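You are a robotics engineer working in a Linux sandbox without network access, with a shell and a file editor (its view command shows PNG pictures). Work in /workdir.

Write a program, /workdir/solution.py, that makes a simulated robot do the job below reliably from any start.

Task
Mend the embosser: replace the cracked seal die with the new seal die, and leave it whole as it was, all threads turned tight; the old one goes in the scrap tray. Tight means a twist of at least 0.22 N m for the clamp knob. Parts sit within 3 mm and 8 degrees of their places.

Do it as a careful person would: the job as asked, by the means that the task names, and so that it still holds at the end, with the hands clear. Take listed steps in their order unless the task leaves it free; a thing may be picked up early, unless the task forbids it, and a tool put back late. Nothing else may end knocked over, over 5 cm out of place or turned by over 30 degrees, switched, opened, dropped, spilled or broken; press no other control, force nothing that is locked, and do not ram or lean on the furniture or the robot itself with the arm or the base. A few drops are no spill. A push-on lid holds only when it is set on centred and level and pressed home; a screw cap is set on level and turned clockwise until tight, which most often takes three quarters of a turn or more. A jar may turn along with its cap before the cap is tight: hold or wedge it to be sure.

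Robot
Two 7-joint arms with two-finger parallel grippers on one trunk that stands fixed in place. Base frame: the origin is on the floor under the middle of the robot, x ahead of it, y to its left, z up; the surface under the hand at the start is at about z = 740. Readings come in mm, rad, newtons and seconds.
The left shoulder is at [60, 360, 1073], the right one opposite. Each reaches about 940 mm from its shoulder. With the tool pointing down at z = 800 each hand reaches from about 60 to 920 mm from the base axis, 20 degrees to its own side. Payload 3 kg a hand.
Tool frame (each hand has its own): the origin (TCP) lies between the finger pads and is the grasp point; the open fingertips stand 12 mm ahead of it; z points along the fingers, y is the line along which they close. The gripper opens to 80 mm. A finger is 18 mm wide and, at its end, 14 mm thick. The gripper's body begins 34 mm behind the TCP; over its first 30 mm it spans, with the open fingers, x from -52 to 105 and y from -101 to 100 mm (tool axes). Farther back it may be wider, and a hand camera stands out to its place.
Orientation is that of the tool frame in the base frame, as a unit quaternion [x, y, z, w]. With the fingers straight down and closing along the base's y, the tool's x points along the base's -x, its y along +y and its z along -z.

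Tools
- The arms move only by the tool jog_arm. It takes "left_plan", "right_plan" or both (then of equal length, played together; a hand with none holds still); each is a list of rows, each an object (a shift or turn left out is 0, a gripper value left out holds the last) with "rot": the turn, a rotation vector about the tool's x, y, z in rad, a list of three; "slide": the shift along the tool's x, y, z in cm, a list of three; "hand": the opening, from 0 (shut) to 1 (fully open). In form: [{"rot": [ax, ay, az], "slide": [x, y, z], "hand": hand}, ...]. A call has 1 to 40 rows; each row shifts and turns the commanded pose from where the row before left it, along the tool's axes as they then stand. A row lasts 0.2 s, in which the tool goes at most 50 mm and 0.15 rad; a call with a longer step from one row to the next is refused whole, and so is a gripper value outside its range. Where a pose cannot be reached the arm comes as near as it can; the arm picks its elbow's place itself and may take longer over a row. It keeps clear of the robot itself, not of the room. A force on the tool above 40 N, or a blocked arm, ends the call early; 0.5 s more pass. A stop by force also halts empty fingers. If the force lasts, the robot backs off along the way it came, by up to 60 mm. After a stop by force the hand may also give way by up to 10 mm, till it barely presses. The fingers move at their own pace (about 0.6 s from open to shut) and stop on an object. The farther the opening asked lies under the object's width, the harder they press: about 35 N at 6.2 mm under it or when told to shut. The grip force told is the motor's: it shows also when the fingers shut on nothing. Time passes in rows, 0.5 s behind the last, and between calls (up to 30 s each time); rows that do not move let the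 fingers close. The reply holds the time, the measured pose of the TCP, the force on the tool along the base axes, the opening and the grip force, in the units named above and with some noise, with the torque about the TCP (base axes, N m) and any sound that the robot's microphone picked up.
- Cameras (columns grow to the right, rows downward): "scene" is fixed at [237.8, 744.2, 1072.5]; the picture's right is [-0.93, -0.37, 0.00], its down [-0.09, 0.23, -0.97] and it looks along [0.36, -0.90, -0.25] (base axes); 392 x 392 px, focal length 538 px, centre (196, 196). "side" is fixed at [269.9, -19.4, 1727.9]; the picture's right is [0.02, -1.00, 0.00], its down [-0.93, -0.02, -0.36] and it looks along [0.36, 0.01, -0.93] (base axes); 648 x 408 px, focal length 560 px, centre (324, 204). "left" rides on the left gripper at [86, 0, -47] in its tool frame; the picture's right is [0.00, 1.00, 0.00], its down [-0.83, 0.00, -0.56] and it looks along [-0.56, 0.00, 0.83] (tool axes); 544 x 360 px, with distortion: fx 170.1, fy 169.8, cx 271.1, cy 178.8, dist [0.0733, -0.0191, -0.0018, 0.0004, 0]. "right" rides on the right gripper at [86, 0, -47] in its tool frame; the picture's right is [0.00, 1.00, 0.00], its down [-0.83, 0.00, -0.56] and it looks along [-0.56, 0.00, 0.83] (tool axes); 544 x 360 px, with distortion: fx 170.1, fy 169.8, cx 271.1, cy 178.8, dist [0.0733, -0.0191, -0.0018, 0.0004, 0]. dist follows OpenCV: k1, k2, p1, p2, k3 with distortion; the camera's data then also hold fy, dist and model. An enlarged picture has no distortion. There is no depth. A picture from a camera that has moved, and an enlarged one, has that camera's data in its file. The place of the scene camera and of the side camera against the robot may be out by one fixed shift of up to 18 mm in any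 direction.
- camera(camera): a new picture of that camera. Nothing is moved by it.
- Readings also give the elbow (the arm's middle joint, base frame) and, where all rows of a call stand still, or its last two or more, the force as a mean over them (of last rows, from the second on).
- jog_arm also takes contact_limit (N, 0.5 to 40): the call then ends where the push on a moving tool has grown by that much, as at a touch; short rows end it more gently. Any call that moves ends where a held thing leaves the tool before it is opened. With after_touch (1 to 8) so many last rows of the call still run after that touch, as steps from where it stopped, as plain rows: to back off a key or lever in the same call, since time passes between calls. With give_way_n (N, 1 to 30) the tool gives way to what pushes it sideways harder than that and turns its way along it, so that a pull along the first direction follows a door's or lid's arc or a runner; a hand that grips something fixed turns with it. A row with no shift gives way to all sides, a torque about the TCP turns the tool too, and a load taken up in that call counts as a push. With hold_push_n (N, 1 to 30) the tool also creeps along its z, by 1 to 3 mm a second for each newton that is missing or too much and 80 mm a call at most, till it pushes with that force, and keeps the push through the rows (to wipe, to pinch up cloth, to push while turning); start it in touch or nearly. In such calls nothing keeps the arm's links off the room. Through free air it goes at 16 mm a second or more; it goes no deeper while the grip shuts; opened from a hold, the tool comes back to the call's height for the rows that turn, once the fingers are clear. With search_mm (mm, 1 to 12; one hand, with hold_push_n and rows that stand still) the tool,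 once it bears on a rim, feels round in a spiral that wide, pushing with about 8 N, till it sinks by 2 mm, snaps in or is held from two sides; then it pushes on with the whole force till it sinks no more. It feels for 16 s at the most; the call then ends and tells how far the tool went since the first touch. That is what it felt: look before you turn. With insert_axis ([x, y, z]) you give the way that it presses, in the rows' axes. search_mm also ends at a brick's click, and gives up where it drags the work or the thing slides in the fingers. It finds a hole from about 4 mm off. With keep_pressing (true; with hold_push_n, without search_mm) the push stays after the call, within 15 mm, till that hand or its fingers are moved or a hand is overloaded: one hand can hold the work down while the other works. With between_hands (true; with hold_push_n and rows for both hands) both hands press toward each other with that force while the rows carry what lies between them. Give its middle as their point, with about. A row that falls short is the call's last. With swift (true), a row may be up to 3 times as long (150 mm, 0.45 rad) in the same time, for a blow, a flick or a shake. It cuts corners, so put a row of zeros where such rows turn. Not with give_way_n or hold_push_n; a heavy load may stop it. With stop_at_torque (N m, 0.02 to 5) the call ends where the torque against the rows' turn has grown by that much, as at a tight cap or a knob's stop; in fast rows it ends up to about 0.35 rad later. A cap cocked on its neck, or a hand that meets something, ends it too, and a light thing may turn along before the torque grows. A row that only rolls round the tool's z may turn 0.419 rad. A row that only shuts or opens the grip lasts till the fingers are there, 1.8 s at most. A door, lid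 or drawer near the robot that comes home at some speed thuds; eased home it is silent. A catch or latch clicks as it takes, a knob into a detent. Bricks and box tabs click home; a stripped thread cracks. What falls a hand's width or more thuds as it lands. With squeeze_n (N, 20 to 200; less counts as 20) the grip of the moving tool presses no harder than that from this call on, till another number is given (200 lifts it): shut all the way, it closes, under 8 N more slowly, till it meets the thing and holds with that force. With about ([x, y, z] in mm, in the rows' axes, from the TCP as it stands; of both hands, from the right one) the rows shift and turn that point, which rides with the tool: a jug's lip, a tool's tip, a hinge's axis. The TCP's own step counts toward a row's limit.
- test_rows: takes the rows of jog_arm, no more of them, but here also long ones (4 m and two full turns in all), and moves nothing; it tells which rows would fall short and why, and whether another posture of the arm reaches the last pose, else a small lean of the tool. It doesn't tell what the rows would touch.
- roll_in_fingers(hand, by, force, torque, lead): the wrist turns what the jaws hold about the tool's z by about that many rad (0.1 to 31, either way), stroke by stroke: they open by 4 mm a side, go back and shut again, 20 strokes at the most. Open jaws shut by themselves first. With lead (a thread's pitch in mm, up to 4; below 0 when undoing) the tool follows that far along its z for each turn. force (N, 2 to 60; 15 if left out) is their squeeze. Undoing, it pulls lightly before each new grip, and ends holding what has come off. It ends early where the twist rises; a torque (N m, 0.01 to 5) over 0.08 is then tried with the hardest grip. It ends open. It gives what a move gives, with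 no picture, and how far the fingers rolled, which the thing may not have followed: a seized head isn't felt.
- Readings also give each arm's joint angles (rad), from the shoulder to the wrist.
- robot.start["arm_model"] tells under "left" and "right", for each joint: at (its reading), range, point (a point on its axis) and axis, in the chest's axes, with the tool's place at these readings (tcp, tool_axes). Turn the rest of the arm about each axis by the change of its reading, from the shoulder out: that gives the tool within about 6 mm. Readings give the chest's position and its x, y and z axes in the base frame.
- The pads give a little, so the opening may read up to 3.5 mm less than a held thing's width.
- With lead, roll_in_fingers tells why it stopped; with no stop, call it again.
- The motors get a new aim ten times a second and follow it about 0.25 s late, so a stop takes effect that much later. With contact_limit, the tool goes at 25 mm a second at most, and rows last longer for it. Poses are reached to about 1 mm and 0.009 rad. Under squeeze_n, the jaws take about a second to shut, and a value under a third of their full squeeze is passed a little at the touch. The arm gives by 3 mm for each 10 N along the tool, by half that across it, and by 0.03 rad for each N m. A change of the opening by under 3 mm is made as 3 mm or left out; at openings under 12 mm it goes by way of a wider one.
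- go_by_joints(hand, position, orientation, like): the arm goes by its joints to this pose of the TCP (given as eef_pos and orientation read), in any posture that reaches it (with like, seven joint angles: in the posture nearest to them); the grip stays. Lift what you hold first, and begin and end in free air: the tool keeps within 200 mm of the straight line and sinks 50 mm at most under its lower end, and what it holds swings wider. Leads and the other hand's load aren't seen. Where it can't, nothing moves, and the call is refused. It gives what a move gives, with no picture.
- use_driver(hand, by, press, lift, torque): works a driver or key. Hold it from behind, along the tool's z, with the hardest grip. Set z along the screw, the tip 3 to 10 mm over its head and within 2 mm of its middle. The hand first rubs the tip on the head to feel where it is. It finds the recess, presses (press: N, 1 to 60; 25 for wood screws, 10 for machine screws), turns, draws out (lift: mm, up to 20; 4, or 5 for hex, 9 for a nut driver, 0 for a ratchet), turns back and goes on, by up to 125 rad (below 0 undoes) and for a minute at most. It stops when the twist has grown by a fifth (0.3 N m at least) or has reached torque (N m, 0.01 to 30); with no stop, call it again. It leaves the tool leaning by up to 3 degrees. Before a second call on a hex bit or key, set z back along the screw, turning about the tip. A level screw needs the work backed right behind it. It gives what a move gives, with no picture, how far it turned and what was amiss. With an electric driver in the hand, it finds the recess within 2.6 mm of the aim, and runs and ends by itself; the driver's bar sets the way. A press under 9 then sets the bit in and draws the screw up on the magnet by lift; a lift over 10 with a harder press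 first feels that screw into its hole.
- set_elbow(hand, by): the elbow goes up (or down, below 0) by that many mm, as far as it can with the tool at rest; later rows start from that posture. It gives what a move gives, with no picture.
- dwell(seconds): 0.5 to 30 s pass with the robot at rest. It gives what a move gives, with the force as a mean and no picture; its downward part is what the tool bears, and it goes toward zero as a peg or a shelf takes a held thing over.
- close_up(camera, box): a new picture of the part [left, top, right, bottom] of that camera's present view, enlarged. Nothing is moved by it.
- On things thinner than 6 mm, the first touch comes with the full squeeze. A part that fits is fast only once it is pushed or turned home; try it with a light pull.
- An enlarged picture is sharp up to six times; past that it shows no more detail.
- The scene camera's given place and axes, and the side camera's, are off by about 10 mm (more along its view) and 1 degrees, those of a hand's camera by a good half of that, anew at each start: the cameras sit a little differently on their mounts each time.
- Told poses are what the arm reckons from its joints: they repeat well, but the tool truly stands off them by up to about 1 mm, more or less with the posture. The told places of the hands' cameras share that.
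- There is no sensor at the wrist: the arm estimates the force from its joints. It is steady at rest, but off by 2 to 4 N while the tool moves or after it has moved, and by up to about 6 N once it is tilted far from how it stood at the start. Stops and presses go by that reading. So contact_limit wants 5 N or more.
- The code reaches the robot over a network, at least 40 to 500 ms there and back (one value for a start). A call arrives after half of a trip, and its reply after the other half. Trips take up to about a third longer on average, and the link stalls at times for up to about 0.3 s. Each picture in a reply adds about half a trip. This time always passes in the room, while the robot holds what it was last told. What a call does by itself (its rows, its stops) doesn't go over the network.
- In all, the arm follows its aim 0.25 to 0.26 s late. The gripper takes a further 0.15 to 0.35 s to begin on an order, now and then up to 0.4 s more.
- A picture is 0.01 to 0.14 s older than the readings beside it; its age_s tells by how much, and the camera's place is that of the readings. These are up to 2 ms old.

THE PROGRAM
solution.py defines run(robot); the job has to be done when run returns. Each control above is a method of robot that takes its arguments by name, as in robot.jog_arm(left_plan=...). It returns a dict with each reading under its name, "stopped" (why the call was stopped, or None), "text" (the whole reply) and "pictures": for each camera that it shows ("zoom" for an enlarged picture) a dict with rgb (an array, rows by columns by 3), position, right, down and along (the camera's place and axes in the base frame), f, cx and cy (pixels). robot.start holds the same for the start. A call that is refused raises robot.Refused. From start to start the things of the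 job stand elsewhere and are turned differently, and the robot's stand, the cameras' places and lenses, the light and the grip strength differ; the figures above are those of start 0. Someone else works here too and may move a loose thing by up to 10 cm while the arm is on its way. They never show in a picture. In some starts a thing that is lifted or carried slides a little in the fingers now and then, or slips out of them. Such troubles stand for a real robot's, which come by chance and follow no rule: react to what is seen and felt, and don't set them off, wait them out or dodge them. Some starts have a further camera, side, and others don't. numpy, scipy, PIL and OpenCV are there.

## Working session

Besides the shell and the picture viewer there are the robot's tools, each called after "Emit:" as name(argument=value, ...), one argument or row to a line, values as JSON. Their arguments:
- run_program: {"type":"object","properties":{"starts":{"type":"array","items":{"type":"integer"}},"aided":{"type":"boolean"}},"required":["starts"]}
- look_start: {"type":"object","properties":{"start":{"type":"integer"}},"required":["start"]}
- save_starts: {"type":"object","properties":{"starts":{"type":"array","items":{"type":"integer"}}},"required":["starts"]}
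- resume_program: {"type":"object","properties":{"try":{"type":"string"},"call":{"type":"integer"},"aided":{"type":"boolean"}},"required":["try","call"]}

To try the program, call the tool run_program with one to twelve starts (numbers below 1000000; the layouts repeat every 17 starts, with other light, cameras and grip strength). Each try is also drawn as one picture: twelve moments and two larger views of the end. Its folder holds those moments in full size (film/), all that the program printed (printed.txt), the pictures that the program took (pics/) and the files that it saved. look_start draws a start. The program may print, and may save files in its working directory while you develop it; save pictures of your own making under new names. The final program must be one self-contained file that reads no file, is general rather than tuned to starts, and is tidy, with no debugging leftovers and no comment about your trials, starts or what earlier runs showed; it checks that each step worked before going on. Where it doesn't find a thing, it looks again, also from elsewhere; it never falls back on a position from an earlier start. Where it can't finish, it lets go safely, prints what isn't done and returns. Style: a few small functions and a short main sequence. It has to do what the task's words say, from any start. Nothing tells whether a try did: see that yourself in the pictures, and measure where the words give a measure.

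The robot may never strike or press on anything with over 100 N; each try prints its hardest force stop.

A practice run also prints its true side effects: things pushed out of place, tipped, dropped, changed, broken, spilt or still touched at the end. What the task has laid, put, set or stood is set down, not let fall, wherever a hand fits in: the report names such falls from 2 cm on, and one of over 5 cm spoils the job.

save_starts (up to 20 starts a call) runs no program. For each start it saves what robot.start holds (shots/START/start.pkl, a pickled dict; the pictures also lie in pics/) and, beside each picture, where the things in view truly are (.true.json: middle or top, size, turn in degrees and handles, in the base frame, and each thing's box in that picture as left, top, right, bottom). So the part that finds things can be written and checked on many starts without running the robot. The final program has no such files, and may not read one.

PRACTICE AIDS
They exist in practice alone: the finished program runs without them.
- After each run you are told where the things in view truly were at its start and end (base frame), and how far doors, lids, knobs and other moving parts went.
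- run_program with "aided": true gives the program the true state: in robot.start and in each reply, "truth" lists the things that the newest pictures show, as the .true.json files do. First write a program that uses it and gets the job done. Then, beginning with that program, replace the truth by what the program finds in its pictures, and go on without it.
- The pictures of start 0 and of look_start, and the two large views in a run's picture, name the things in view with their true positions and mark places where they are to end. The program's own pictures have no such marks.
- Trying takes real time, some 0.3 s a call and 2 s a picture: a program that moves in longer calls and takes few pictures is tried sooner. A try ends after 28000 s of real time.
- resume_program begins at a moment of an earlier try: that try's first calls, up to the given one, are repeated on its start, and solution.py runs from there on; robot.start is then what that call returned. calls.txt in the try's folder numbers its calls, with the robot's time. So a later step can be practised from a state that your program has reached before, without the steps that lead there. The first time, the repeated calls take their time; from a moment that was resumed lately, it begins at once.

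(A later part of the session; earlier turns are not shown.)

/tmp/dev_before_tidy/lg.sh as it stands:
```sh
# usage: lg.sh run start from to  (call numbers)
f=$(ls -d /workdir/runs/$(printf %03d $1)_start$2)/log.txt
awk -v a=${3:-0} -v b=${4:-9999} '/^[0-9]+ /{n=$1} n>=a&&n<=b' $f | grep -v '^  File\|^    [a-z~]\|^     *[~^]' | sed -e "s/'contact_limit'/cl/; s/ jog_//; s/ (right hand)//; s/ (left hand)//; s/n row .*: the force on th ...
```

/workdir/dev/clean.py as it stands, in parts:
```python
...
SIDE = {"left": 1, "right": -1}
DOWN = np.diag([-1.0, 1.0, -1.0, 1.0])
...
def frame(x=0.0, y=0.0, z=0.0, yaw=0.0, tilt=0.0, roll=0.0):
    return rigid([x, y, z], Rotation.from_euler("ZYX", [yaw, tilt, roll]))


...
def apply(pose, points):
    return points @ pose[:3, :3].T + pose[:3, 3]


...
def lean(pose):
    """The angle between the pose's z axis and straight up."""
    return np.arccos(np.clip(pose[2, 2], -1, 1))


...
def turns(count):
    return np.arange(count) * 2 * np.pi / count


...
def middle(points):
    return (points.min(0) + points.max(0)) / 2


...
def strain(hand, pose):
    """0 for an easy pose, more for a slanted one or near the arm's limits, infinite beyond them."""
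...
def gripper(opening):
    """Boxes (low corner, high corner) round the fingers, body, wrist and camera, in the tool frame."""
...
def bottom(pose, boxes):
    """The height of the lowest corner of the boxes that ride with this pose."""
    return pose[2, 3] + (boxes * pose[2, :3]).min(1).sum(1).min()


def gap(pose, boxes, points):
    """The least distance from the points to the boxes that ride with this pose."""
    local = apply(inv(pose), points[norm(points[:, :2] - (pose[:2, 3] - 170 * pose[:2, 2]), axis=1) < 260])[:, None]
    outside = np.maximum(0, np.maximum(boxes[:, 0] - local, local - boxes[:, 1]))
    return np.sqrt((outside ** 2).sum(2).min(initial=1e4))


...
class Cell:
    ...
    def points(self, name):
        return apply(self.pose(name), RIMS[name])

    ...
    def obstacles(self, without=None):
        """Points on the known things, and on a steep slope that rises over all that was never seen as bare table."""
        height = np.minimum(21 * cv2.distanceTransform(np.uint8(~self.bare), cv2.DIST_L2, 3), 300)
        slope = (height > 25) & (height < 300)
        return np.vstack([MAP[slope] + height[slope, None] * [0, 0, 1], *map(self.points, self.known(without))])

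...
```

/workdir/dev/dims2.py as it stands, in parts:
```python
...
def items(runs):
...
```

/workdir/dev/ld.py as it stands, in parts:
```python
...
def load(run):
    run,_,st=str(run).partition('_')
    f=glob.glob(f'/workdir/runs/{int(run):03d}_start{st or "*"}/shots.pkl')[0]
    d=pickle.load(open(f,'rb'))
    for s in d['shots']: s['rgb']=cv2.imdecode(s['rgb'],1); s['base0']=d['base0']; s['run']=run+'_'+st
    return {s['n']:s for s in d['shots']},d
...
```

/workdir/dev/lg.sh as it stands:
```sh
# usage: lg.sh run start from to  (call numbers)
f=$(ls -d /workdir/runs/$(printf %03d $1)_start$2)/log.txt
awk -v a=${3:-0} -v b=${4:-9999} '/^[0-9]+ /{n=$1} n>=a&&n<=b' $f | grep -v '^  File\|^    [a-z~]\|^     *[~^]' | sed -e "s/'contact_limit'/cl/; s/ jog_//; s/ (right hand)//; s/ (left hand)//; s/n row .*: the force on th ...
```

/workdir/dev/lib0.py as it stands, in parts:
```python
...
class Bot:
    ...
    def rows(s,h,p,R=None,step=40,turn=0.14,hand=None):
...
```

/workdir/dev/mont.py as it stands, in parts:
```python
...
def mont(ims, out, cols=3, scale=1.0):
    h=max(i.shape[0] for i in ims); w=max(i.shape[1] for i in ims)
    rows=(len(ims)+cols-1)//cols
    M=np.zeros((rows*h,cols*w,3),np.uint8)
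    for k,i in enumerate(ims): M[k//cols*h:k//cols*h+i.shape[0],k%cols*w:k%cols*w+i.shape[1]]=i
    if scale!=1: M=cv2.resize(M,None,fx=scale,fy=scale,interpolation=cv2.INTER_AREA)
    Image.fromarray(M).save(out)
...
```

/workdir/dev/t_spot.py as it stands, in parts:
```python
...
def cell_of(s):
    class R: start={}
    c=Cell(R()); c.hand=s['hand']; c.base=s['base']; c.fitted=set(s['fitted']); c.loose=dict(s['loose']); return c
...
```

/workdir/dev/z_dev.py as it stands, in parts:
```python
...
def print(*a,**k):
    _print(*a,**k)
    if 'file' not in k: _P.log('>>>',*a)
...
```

Emit:
run_program(
  starts=[82,83,84,85,86,87,88,89],
  aided=true,
)

```text
start 82: the program ran to its end; ended at 863 s after 307 calls; force stops 1, the hardest at 42 N; side effects: none; picture: runs/057_start82/film.png
truly, at the start (base frame, mm): seal die middle [517.0, -133.0, 748.0], turned 104.0 degrees; embosser head middle [630.0, 0.0, 806.0], turned -90.0 degrees; clamp knob middle [670.0, 0.0, 842.0], turned -90.0 degrees; cracked seal die middle [592.0, 0.0, 768.0], turned -90.0 degrees; scrap tray top [625.0, 280.0, 744.0], turned -90.0 degrees; scrap tray middle [625.0, 280.0, 754.0], turned -90.0 degrees; embosser plunger middle [590.0, 0.0, 815.0], slid to -0.0 (shut 0.0, open 4.0)
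truly, at the end (base frame, mm): seal die middle [593.0, 0.0, 768.0], turned -95.0 degrees; embosser head middle [630.0, 0.0, 806.0], turned -90.0 degrees; clamp knob middle [670.0, 0.0, 842.0], turned 145.0 degrees; cracked seal die middle [627.0, 281.0, 752.0], turned -60.0 degrees; scrap tray top [625.0, 280.0, 744.0], turned -90.0 degrees; scrap tray middle [625.0, 280.0, 754.0], turned -90.0 degrees
truly, parts that move: embosser plunger slides from 0 (shut) to 4 (open) mm: -0 at the start, -0 to -0 on the way, -0 at the end
Trying again: the arm met something on its way
Trying again: test drop of the new die on the way to the embosser
Trying again: test drop of the knob on the way to the embosser
Trying again: the knob has been moved
The embosser is mended.

start 83: the program ran to its end; ended at 1029 s after 371 calls; force stops 0; side effects: none; picture: runs/057_start83/film.png
truly, at the start (base frame, mm): seal die middle [729.0, -302.0, 748.0], turned -66.0 degrees; embosser head middle [630.0, -50.0, 806.0], turned -90.0 degrees; clamp knob middle [670.0, -50.0, 842.0], turned -90.0 degrees; cracked seal die middle [592.0, -50.0, 768.0], turned -90.0 degrees; scrap tray top [625.0, 230.0, 744.0], turned -90.0 degrees; scrap tray middle [625.0, 230.0, 754.0], turned -90.0 degrees; embosser plunger middle [590.0, -50.0, 815.0], slid to -0.0 (shut 0.0, open 4.0); leaflet middle [882.0, 14.0, 873.0], turned -96.0 degrees
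truly, at the end (base frame, mm): seal die middle [593.0, -50.0, 768.0], turned -90.0 degrees; embosser head middle [630.0, -50.0, 806.0], turned -90.0 degrees; clamp knob middle [670.0, -50.0, 842.0], turned 90.0 degrees; cracked seal die middle [627.0, 229.0, 752.0], turned -120.0 degrees; scrap tray top [625.0, 230.0, 744.0], turned -90.0 degrees; scrap tray middle [625.0, 230.0, 754.0], turned -90.0 degrees
truly, parts that move: embosser plunger slides from 0 (shut) to 4 (open) mm: -0 at the start, -0 to -0 on the way, -0 at the end
Trying again: test drop of the knob on the way to the table
Trying again: the knob slipped out of the fingers
Trying again: the new die slipped out of the fingers
Trying again: the new die slipped out of the fingers
Trying again: test drop of the knob on the way to the embosser
Trying again: the arm stopped short of its goal
The embosser is mended.

start 84: the program ran to its end; ended at 991 s after 310 calls; force stops 0; side effects: none; picture: runs/057_start84/film.png
truly, at the start (base frame, mm): seal die middle [546.0, -77.0, 748.0], turned 130.0 degrees; embosser head middle [630.0, 50.0, 806.0], turned -90.0 degrees; clamp knob middle [670.0, 50.0, 842.0], turned -90.0 degrees; cracked seal die middle [592.0, 50.0, 768.0], turned -90.0 degrees; scrap tray top [625.0, 330.0, 744.0], turned -90.0 degrees; embosser plunger middle [590.0, 50.0, 815.0], slid to -0.0 (shut 0.0, open 4.0); scrap tray middle [625.0, 330.0, 754.0], turned -90.0 degrees
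truly, at the end (base frame, mm): seal die middle [592.0, 50.0, 768.0], turned -90.0 degrees; embosser head middle [630.0, 50.0, 806.0], turned -90.0 degrees; clamp knob middle [670.0, 50.0, 842.0], turned 81.0 degrees; cracked seal die middle [624.0, 326.0, 752.0], turned -179.0 degrees; scrap tray top [625.0, 330.0, 744.0], turned -90.0 degrees; scrap tray middle [625.0, 330.0, 754.0], turned -90.0 degrees
truly, parts that move: embosser plunger slides from 0 (shut) to 4 (open) mm: -0 at the start, -0 to -0 on the way, -0 at the end
Trying again: test drop of the knob on the way to the table
Trying again: the knob has been moved
Trying again: test drop of the old die on the way to the tray
Trying again: the knob slipped out of the fingers
The embosser is mended.

start 85: the program ran to its end; ended at 1269 s after 454 calls; force stops 0; side effects: none; picture: runs/057_start85/film.png
truly, at the start (base frame, mm): seal die middle [587.0, -179.0, 748.0], turned 122.0 degrees; embosser head middle [630.0, -50.0, 806.0], turned -90.0 degrees; clamp knob middle [670.0, -50.0, 842.0], turned -90.0 degrees; cracked seal die middle [592.0, -50.0, 768.0], turned -90.0 degrees; scrap tray top [625.0, 230.0, 744.0], turned -90.0 degrees; embosser plunger middle [590.0, -50.0, 815.0], slid to -0.0 (shut 0.0, open 4.0); scrap tray middle [625.0, 230.0, 754.0], turned -90.0 degrees
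truly, at the end (base frame, mm): seal die middle [593.0, -51.0, 768.0], turned -90.0 degrees; embosser head middle [630.0, -50.0, 806.0], turned -90.0 degrees; clamp knob middle [670.0, -50.0, 842.0], turned -126.0 degrees; cracked seal die middle [625.0, 229.0, 752.0], turned -88.0 degrees; scrap tray top [625.0, 230.0, 744.0], turned -90.0 degrees; scrap tray middle [625.0, 230.0, 754.0], turned -90.0 degrees
truly, parts that move: embosser plunger slides from 0 (shut) to 4 (open) mm: -0 at the start, -0 to -0 on the way, -0 at the end
Trying again: test drop of the knob on the way to the table
Trying again: the knob slipped out of the fingers
Trying again: the old die slipped out of the fingers
Trying again: test drop of the new die on the way to the embosser
Trying again: the arm stopped short of its goal
Trying again: the arm stopped short of its goal
Trying again: the arm stopped short of its goal
Trying again: the new die met something on the way down
Trying again: test drop of the knob on the way to the embosser
Trying again: the knob slipped out of the fingers
Trying again: the knob slipped out of the fingers
The embosser is mended.

start 86: the program ran to its end; ended at 971 s after 349 calls; force stops 0; side effects: none; picture: runs/057_start86/film.png
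truly, at the start (base frame, mm): seal die middle [793.0, -17.0, 748.0], turned 139.0 degrees; embosser head middle [680.0, -50.0, 806.0], turned -90.0 degrees; clamp knob middle [720.0, -50.0, 842.0], turned -90.0 degrees; cracked seal die middle [642.0, -50.0, 768.0], turned -90.0 degrees; scrap tray top [675.0, 230.0, 744.0], turned -90.0 degrees; embosser plunger middle [640.0, -50.0, 815.0], slid to -0.0 (shut 0.0, open 4.0); scrap tray middle [675.0, 230.0, 754.0], turned -90.0 degrees
truly, at the end (base frame, mm): seal die middle [642.0, -51.0, 768.0], turned -92.0 degrees; embosser head middle [680.0, -50.0, 806.0], turned -90.0 degrees; clamp knob middle [720.0, -50.0, 842.0], turned 144.0 degrees; cracked seal die middle [679.0, 229.0, 752.0], turned -120.0 degrees; scrap tray top [675.0, 230.0, 744.0], turned -90.0 degrees; scrap tray middle [675.0, 230.0, 754.0], turned -90.0 degrees
truly, parts that move: embosser plunger slides from 0 (shut) to 4 (open) mm: -0 at the start, -0 to -0 on the way, -0 at the end
Trying again: test drop of the knob on the way to the table
Trying again: the arm stopped short of its goal
Trying again: the knob met something on the way down
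Trying again: test drop of the new die on the way to the embosser
Trying again: the head slipped out of the fingers
Trying again: the head has been moved
Trying again: test drop of the knob on the way to the embosser
The embosser is mended.

start 87: the program ran to its end; ended at 631 s after 175 calls; force stops 0; side effects: none; picture: runs/057_start87/film.png
truly, at the start (base frame, mm): seal die middle [666.0, 124.0, 748.0], turned 116.0 degrees; embosser head middle [730.0, 0.0, 806.0], turned -90.0 degrees; clamp knob middle [770.0, 0.0, 842.0], turned -90.0 degrees; cracked seal die middle [692.0, 0.0, 768.0], turned -90.0 degrees; scrap tray top [725.0, 280.0, 744.0], turned -90.0 degrees; scrap tray middle [725.0, 280.0, 754.0], turned -90.0 degrees; embosser plunger middle [690.0, 0.0, 815.0], slid to -0.0 (shut 0.0, open 4.0)
truly, at the end (base frame, mm): seal die middle [692.0, 0.0, 768.0], turned -90.0 degrees; embosser head middle [730.0, 0.0, 806.0], turned -91.0 degrees; clamp knob middle [770.0, 0.0, 842.0], turned 57.0 degrees; cracked seal die middle [722.0, 279.0, 752.0], turned 119.0 degrees; scrap tray top [725.0, 280.0, 744.0], turned -90.0 degrees; scrap tray middle [725.0, 280.0, 754.0], turned -90.0 degrees
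truly, parts that move: embosser plunger slides from 0 (shut) to 4 (open) mm: -0 at the start, -0 to -0 on the way, -0 at the end
Trying again: the head slipped out of the fingers
Trying again: the knob has been moved
The embosser is mended.

start 88: the program ran to its end; ended at 1924 s after 515 calls; force stops 0; side effects: none; picture: runs/057_start88/film.png
truly, at the start (base frame, mm): seal die middle [613.0, 100.0, 748.0], turned -98.0 degrees; embosser head middle [680.0, 0.0, 806.0], turned -90.0 degrees; clamp knob middle [720.0, 0.0, 842.0], turned -90.0 degrees; cracked seal die middle [642.0, 0.0, 768.0], turned -90.0 degrees; scrap tray top [675.0, 280.0, 744.0], turned -90.0 degrees; embosser plunger middle [640.0, 0.0, 815.0], slid to -0.0 (shut 0.0, open 4.0); leaflet middle [907.0, -1.0, 873.0], turned -97.0 degrees; scrap tray middle [675.0, 280.0, 754.0], turned -90.0 degrees
truly, at the end (base frame, mm): seal die middle [613.0, 100.0, 748.0], turned -98.0 degrees; embosser head middle [680.0, 0.0, 806.0], turned -90.0 degrees; clamp knob middle [771.0, -31.0, 756.0], turned 155.0 degrees; cracked seal die middle [642.0, 0.0, 768.0], turned -90.0 degrees; scrap tray top [675.0, 280.0, 744.0], turned -90.0 degrees; scrap tray middle [675.0, 280.0, 754.0], turned -90.0 degrees
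truly, parts that move: embosser plunger slides from 0 (shut) to 4 (open) mm: -0 at the start, -0 to -0 on the way, -0 at the end
Trying again: test drop of the knob on the way to the table
Trying again: the knob could not be measured
Trying again: the knob could not be measured
Trying again: the knob cannot be reached
Trying again: the knob cannot be reached
Trying again: the knob could not be measured
Trying again: the knob cannot be reached
Trying again: the knob cannot be reached
Trying again: the knob cannot be reached
Trying again: the knob cannot be reached
Trying again: the knob cannot be reached
Trying again: the knob cannot be reached
Trying again: the knob could not be measured
Trying again: the knob cannot be reached
Trying again: the knob cannot be reached
Trying again: the knob cannot be reached
Trying again: the knob cannot be reached
Trying again: the knob cannot be reached
Trying again: the knob has been moved
Trying again: the knob cannot be reached
Stopped: the knob could not be brought to the table. Not done: knob to the table, head to the table, old die to the tray, new die to the embosser, head to the embosser, knob to the embosser

start 89: the program ran to its end; ended at 1363 s after 462 calls; force stops 0; side effects: none; picture: runs/057_start89/film.png
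truly, at the start (base frame, mm): seal die middle [690.0, -242.0, 748.0], turned 44.0 degrees; embosser head middle [630.0, -150.0, 806.0], turned -90.0 degrees; clamp knob middle [670.0, -150.0, 842.0], turned -90.0 degrees; cracked seal die middle [592.0, -150.0, 768.0], turned -90.0 degrees; scrap tray top [625.0, 130.0, 744.0], turned -90.0 degrees; embosser plunger middle [590.0, -150.0, 815.0], slid to -0.0 (shut 0.0, open 4.0); scrap tray middle [625.0, 130.0, 754.0], turned -90.0 degrees
truly, at the end (base frame, mm): seal die middle [592.0, -151.0, 768.0], turned -89.0 degrees; embosser head middle [630.0, -150.0, 806.0], turned -90.0 degrees; clamp knob middle [670.0, -150.0, 842.0], turned 11.0 degrees; cracked seal die middle [629.0, 130.0, 752.0], turned -91.0 degrees; scrap tray top [625.0, 130.0, 744.0], turned -90.0 degrees; embosser plunger middle [590.0, -150.0, 815.0], slid to -0.0 (shut 0.0, open 4.0); scrap tray middle [625.0, 130.0, 754.0], turned -90.0 degrees
truly, parts that move: embosser plunger slides from 0 (shut) to 4 (open) mm: -0 at the start, -0 to -0 on the way, -0 at the end
Trying again: test drop of the knob on the way to the table
Trying again: test drop of the old die on the way to the tray
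Trying again: the fingers met something over the old die
Trying again: test drop of the knob on the way to the embosser
The embosser is mended.
```

```bash
cd /workdir && bash dev/lg.sh 57 82 0 60 220 | grep -B9 -A6 "met something on its way" | cut -c1-220; python3 - <<'EOF'
import sys; sys.path.insert(0,'/workdir/dev')
from ld import *
S,d=load('57_88'); ns=[n for n,s in S.items() if 'dist' in s and n>25][:3]+[n for n,s in S.items() if 'dist' not in s and 'examine' in s['stack']][-3:]
mont([S[n]['rgb'] for n in ns],'/tmp/m.png',3)
EOF
```

```text
16 t22 r 8 {cl: 7} [670.8 -0.6 848.7] yaw 157 F [-1.1 1.3 1.3] Mz -0.11 op 45.9 0.0 q 0.0 0.9 0.7 -1.9 
17 roll t87 r {'by': -31 'lead': -1.25 'force': 30} [670.0 0.1 851.7] yaw -112 F [-0.9 -0.4 0.4] Mz -0.14 op 53.7 0.1 q -0.1 0.9 0.8 -3.4 ['fingers rolled: -14.137' 'strokes: 6']
18 roll t150 r {'by': -31 'lead': -1.25 'force': 30} [670.0 0.4 854.8] yaw -112 F [-1.8 -0.2 0.0] Mz -0.08 op 53.7 0.0 q -0.0 0.9 0.8 -3.4 ['fingers rolled: -12.566' 'strokes: 5']
19 roll t212 r {'by': -31 'lead': -1.25 'force': 30} [669.3 0.1 863.2] yaw -112 F [-0.4 1.4 -0.5] Mz -0.13 op 34.7 27.6 q -0.1 0.9 0.8 -3.5 it has come off its thread and is still held ['fingers rolled: -12.566' 'strokes
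20 t213 r 1 [669.3 0.1 863.0] yaw -112 F [-0.2 1.3 -0.6] Mz -0.14 op 34.7 34.4 q -0.1 0.9 0.8 -3.5 
21 t214 r 4 {cl: 15} [670.0 -0.2 883.5] yaw -112 F [0.0 1.6 -1.0] Mz -0.1 op 34.7 34.8 q -0.1 0.9 0.8 -3.5 
22 t220 r 26 [691.9 29.2 880.3] yaw 46 F [-1.5 0.1 -0.5] Mz -0.1 op 34.7 34.5 q 0.4 0.8 0.2 -0.2 
23 t221 r 2 [693.0 28.0 850.5] yaw 45 F [-1.9 1.4 3.0] Mz -0.14 op 34.7 34.4 q 0.4 0.9 0.2 -0.2 
24 t223 r 5 [699.8 33.6 835.9] yaw 45 F [-1.3 3.0 5.8] Mz -0.17 op 34.7 35.1 q 0.4 0.9 0.1 -0.2 on the tool passed its limit at 42 N (the readings are from after the stop) 
>>> Trying again: the arm met something on its way
 route knob table -> table right grip w35 grasp yaw 135 lean 0 goal [530. 140. 740.] yaw 0 lean 0 0.1s
25 t224 r 2 [699.6 31.9 868.2] yaw 45 F [-1.0 2.9 -1.5] Mz -0.18 op 34.7 35.0 q 0.4 0.9 0.2 -0.2 
26 t227 r 12 [530.0 139.3 870.2] yaw 135 F [0.1 0.5 -1.9] Mz -0.04 op 34.7 35.1 q 0.4 0.7 0.5 -1.3 
27 t229 r 4 [529.0 141.0 779.7] yaw 135 F [-1.5 0.3 -0.2] Mz -0.05 op 34.7 34.5 q 0.5 0.9 0.4 -1.3 
28 close_up right < inspect_load inspect_load
 load [0.24 0.24 0.27 0.25 0.26] EXPECT knob at [529. 140.9 760.9] ypr [ 0.3 0.1 -0.2] MID [529. 141. 772.8] lean 0 TRUE [532.0 138.0 771.0] yaw -115.0 tilt 27 (n28) 
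```

View /tmp/m.png

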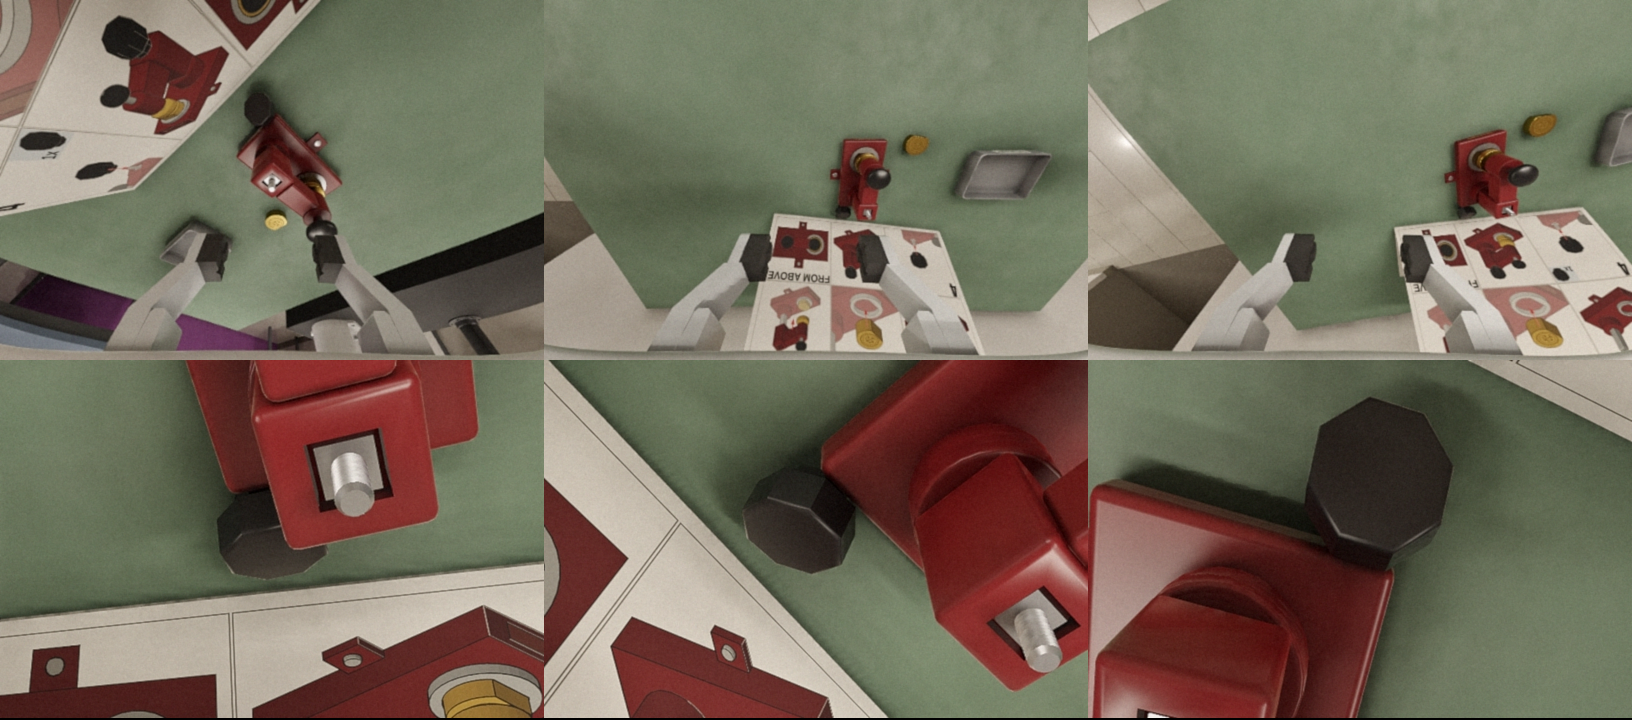

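```bash
cd /workdir/dev && cat > /tmp/t.py <<'EOF'
import sys; sys.path.insert(0,'/workdir/dev')
from t_spot import *
import warnings; warnings.simplefilter('ignore')
S,d=load('57_88'); s=[s for s in S.values() if 'knob' in s['loose'] and 'locate' in s['stack'] and 'dist' in s and 'search' not in s['stack']][-1]
c=cell_of(s); c.bare=d['bare']; p=c.loose['knob']; print(np.round(p,2),np.degrees(lean(p)),middle(c.points('knob')))
pts=c.obstacles(without='knob'); points=c.points('knob'); floor=points[:,2].min(); rows=[]
for yaw,tilt,roll,clear in product(turns(48),np.arange(-4,5)*.13,np.arange(-4,5)*.13,(1.5,8.5,15)):
    tool = frame(*middle(points), yaw, tilt, roll) @ DOWN
    T = tool @ frame(z=max(0, floor + clear - bottom(tool, gripper(55)[:2])) / tool[2, 2])
    x,y,z=apply(inv(T),points).T; w,bp=2*abs(y).max(),np.ptp(y*(abs(x)<12)*(z<9))
    boxes=gripper(w+10)
    if w>min(60,bp+14) or bottom(T,boxes)<floor+1 or min(strain(h,T) for h in SIDE)==np.inf: continue
    q=pts[pts[:,2]>bottom(T,boxes)+2]
    rows.append((round(gap(T,boxes,q),1),round(np.degrees(yaw)),round(tilt,2),round(roll,2),clear,round(w),T,boxes,q))
for r in sorted(rows,key=lambda r:-r[0])[:14]: print(*r[:6],[round(gap(r[6],b[None],r[8])) for b in r[7]],[float(round(strain(h,r[6]),1)) for h in SIDE])
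EOF
python3 /tmp/t.py
```

```text
[[ 4.0000e-01 -2.0000e-02 -9.1000e-01  7.8489e+02]
 [-1.6000e-01  9.8000e-01 -9.0000e-02 -2.8460e+01]
 [ 9.0000e-01  1.8000e-01  3.9000e-01  7.5762e+02]
 [ 0.0000e+00  0.0000e+00  0.0000e+00  1.0000e+00]] 66.8060658521322 [773.08653366 -30.00071463 763.64804712]
16.7 352 0.0 0.52 8.5 35 [20, 26, 34, 27, 18, 24, 17, 35, 18] [inf, 3.1]
11.3 352 0.0 0.52 1.5 35 [14, 23, 26, 27, 16, 22, 11, 30, 12] [inf, 3.1]
8.8 352 0.0 0.39 8.5 36 [15, 23, 29, 27, 16, 24, 9, 38, 14] [inf, 2.3]
8.5 352 0.0 0.39 1.5 36 [14, 18, 23, 26, 16, 17, 9, 34, 9] [inf, 2.3]
7.2 352 -0.13 0.39 8.5 36 [16, 22, 29, 19, 7, 14, 13, 50, 39] [inf, 2.5]
7.2 352 -0.13 0.52 1.5 37 [16, 22, 26, 18, 7, 18, 17, 40, 37] [inf, 3.2]
6.9 0 0.0 0.26 15 36 [37, 21, 36, 25, 14, 20, 10, 29, 7] [inf, 2.6]
6.6 345 -0.13 0.52 1.5 35 [12, 23, 23, 20, 9, 17, 7, 57, 49] [inf, 3.2]
6.5 345 0.0 0.52 8.5 36 [14, 27, 31, 28, 18, 31, 6, 52, 28] [inf, 3.1]
6.3 352 -0.13 0.39 1.5 36 [15, 17, 22, 21, 7, 10, 6, 45, 34] [inf, 2.5]
6.1 0 0.0 0.39 8.5 37 [19, 21, 32, 25, 14, 16, 13, 23, 6] [inf, 2.8]
5.3 0 -0.13 0.52 1.5 38 [19, 19, 29, 16, 5, 8, 17, 23, 23] [inf, 3.2]
5.1 0 -0.13 0.26 8.5 36 [18, 15, 28, 19, 5, 9, 11, 39, 26] [inf, 1.7]
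5.1 0 -0.13 0.26 15 36 [39, 18, 38, 16, 5, 10, 11, 43, 30] [inf, 1.7]
```

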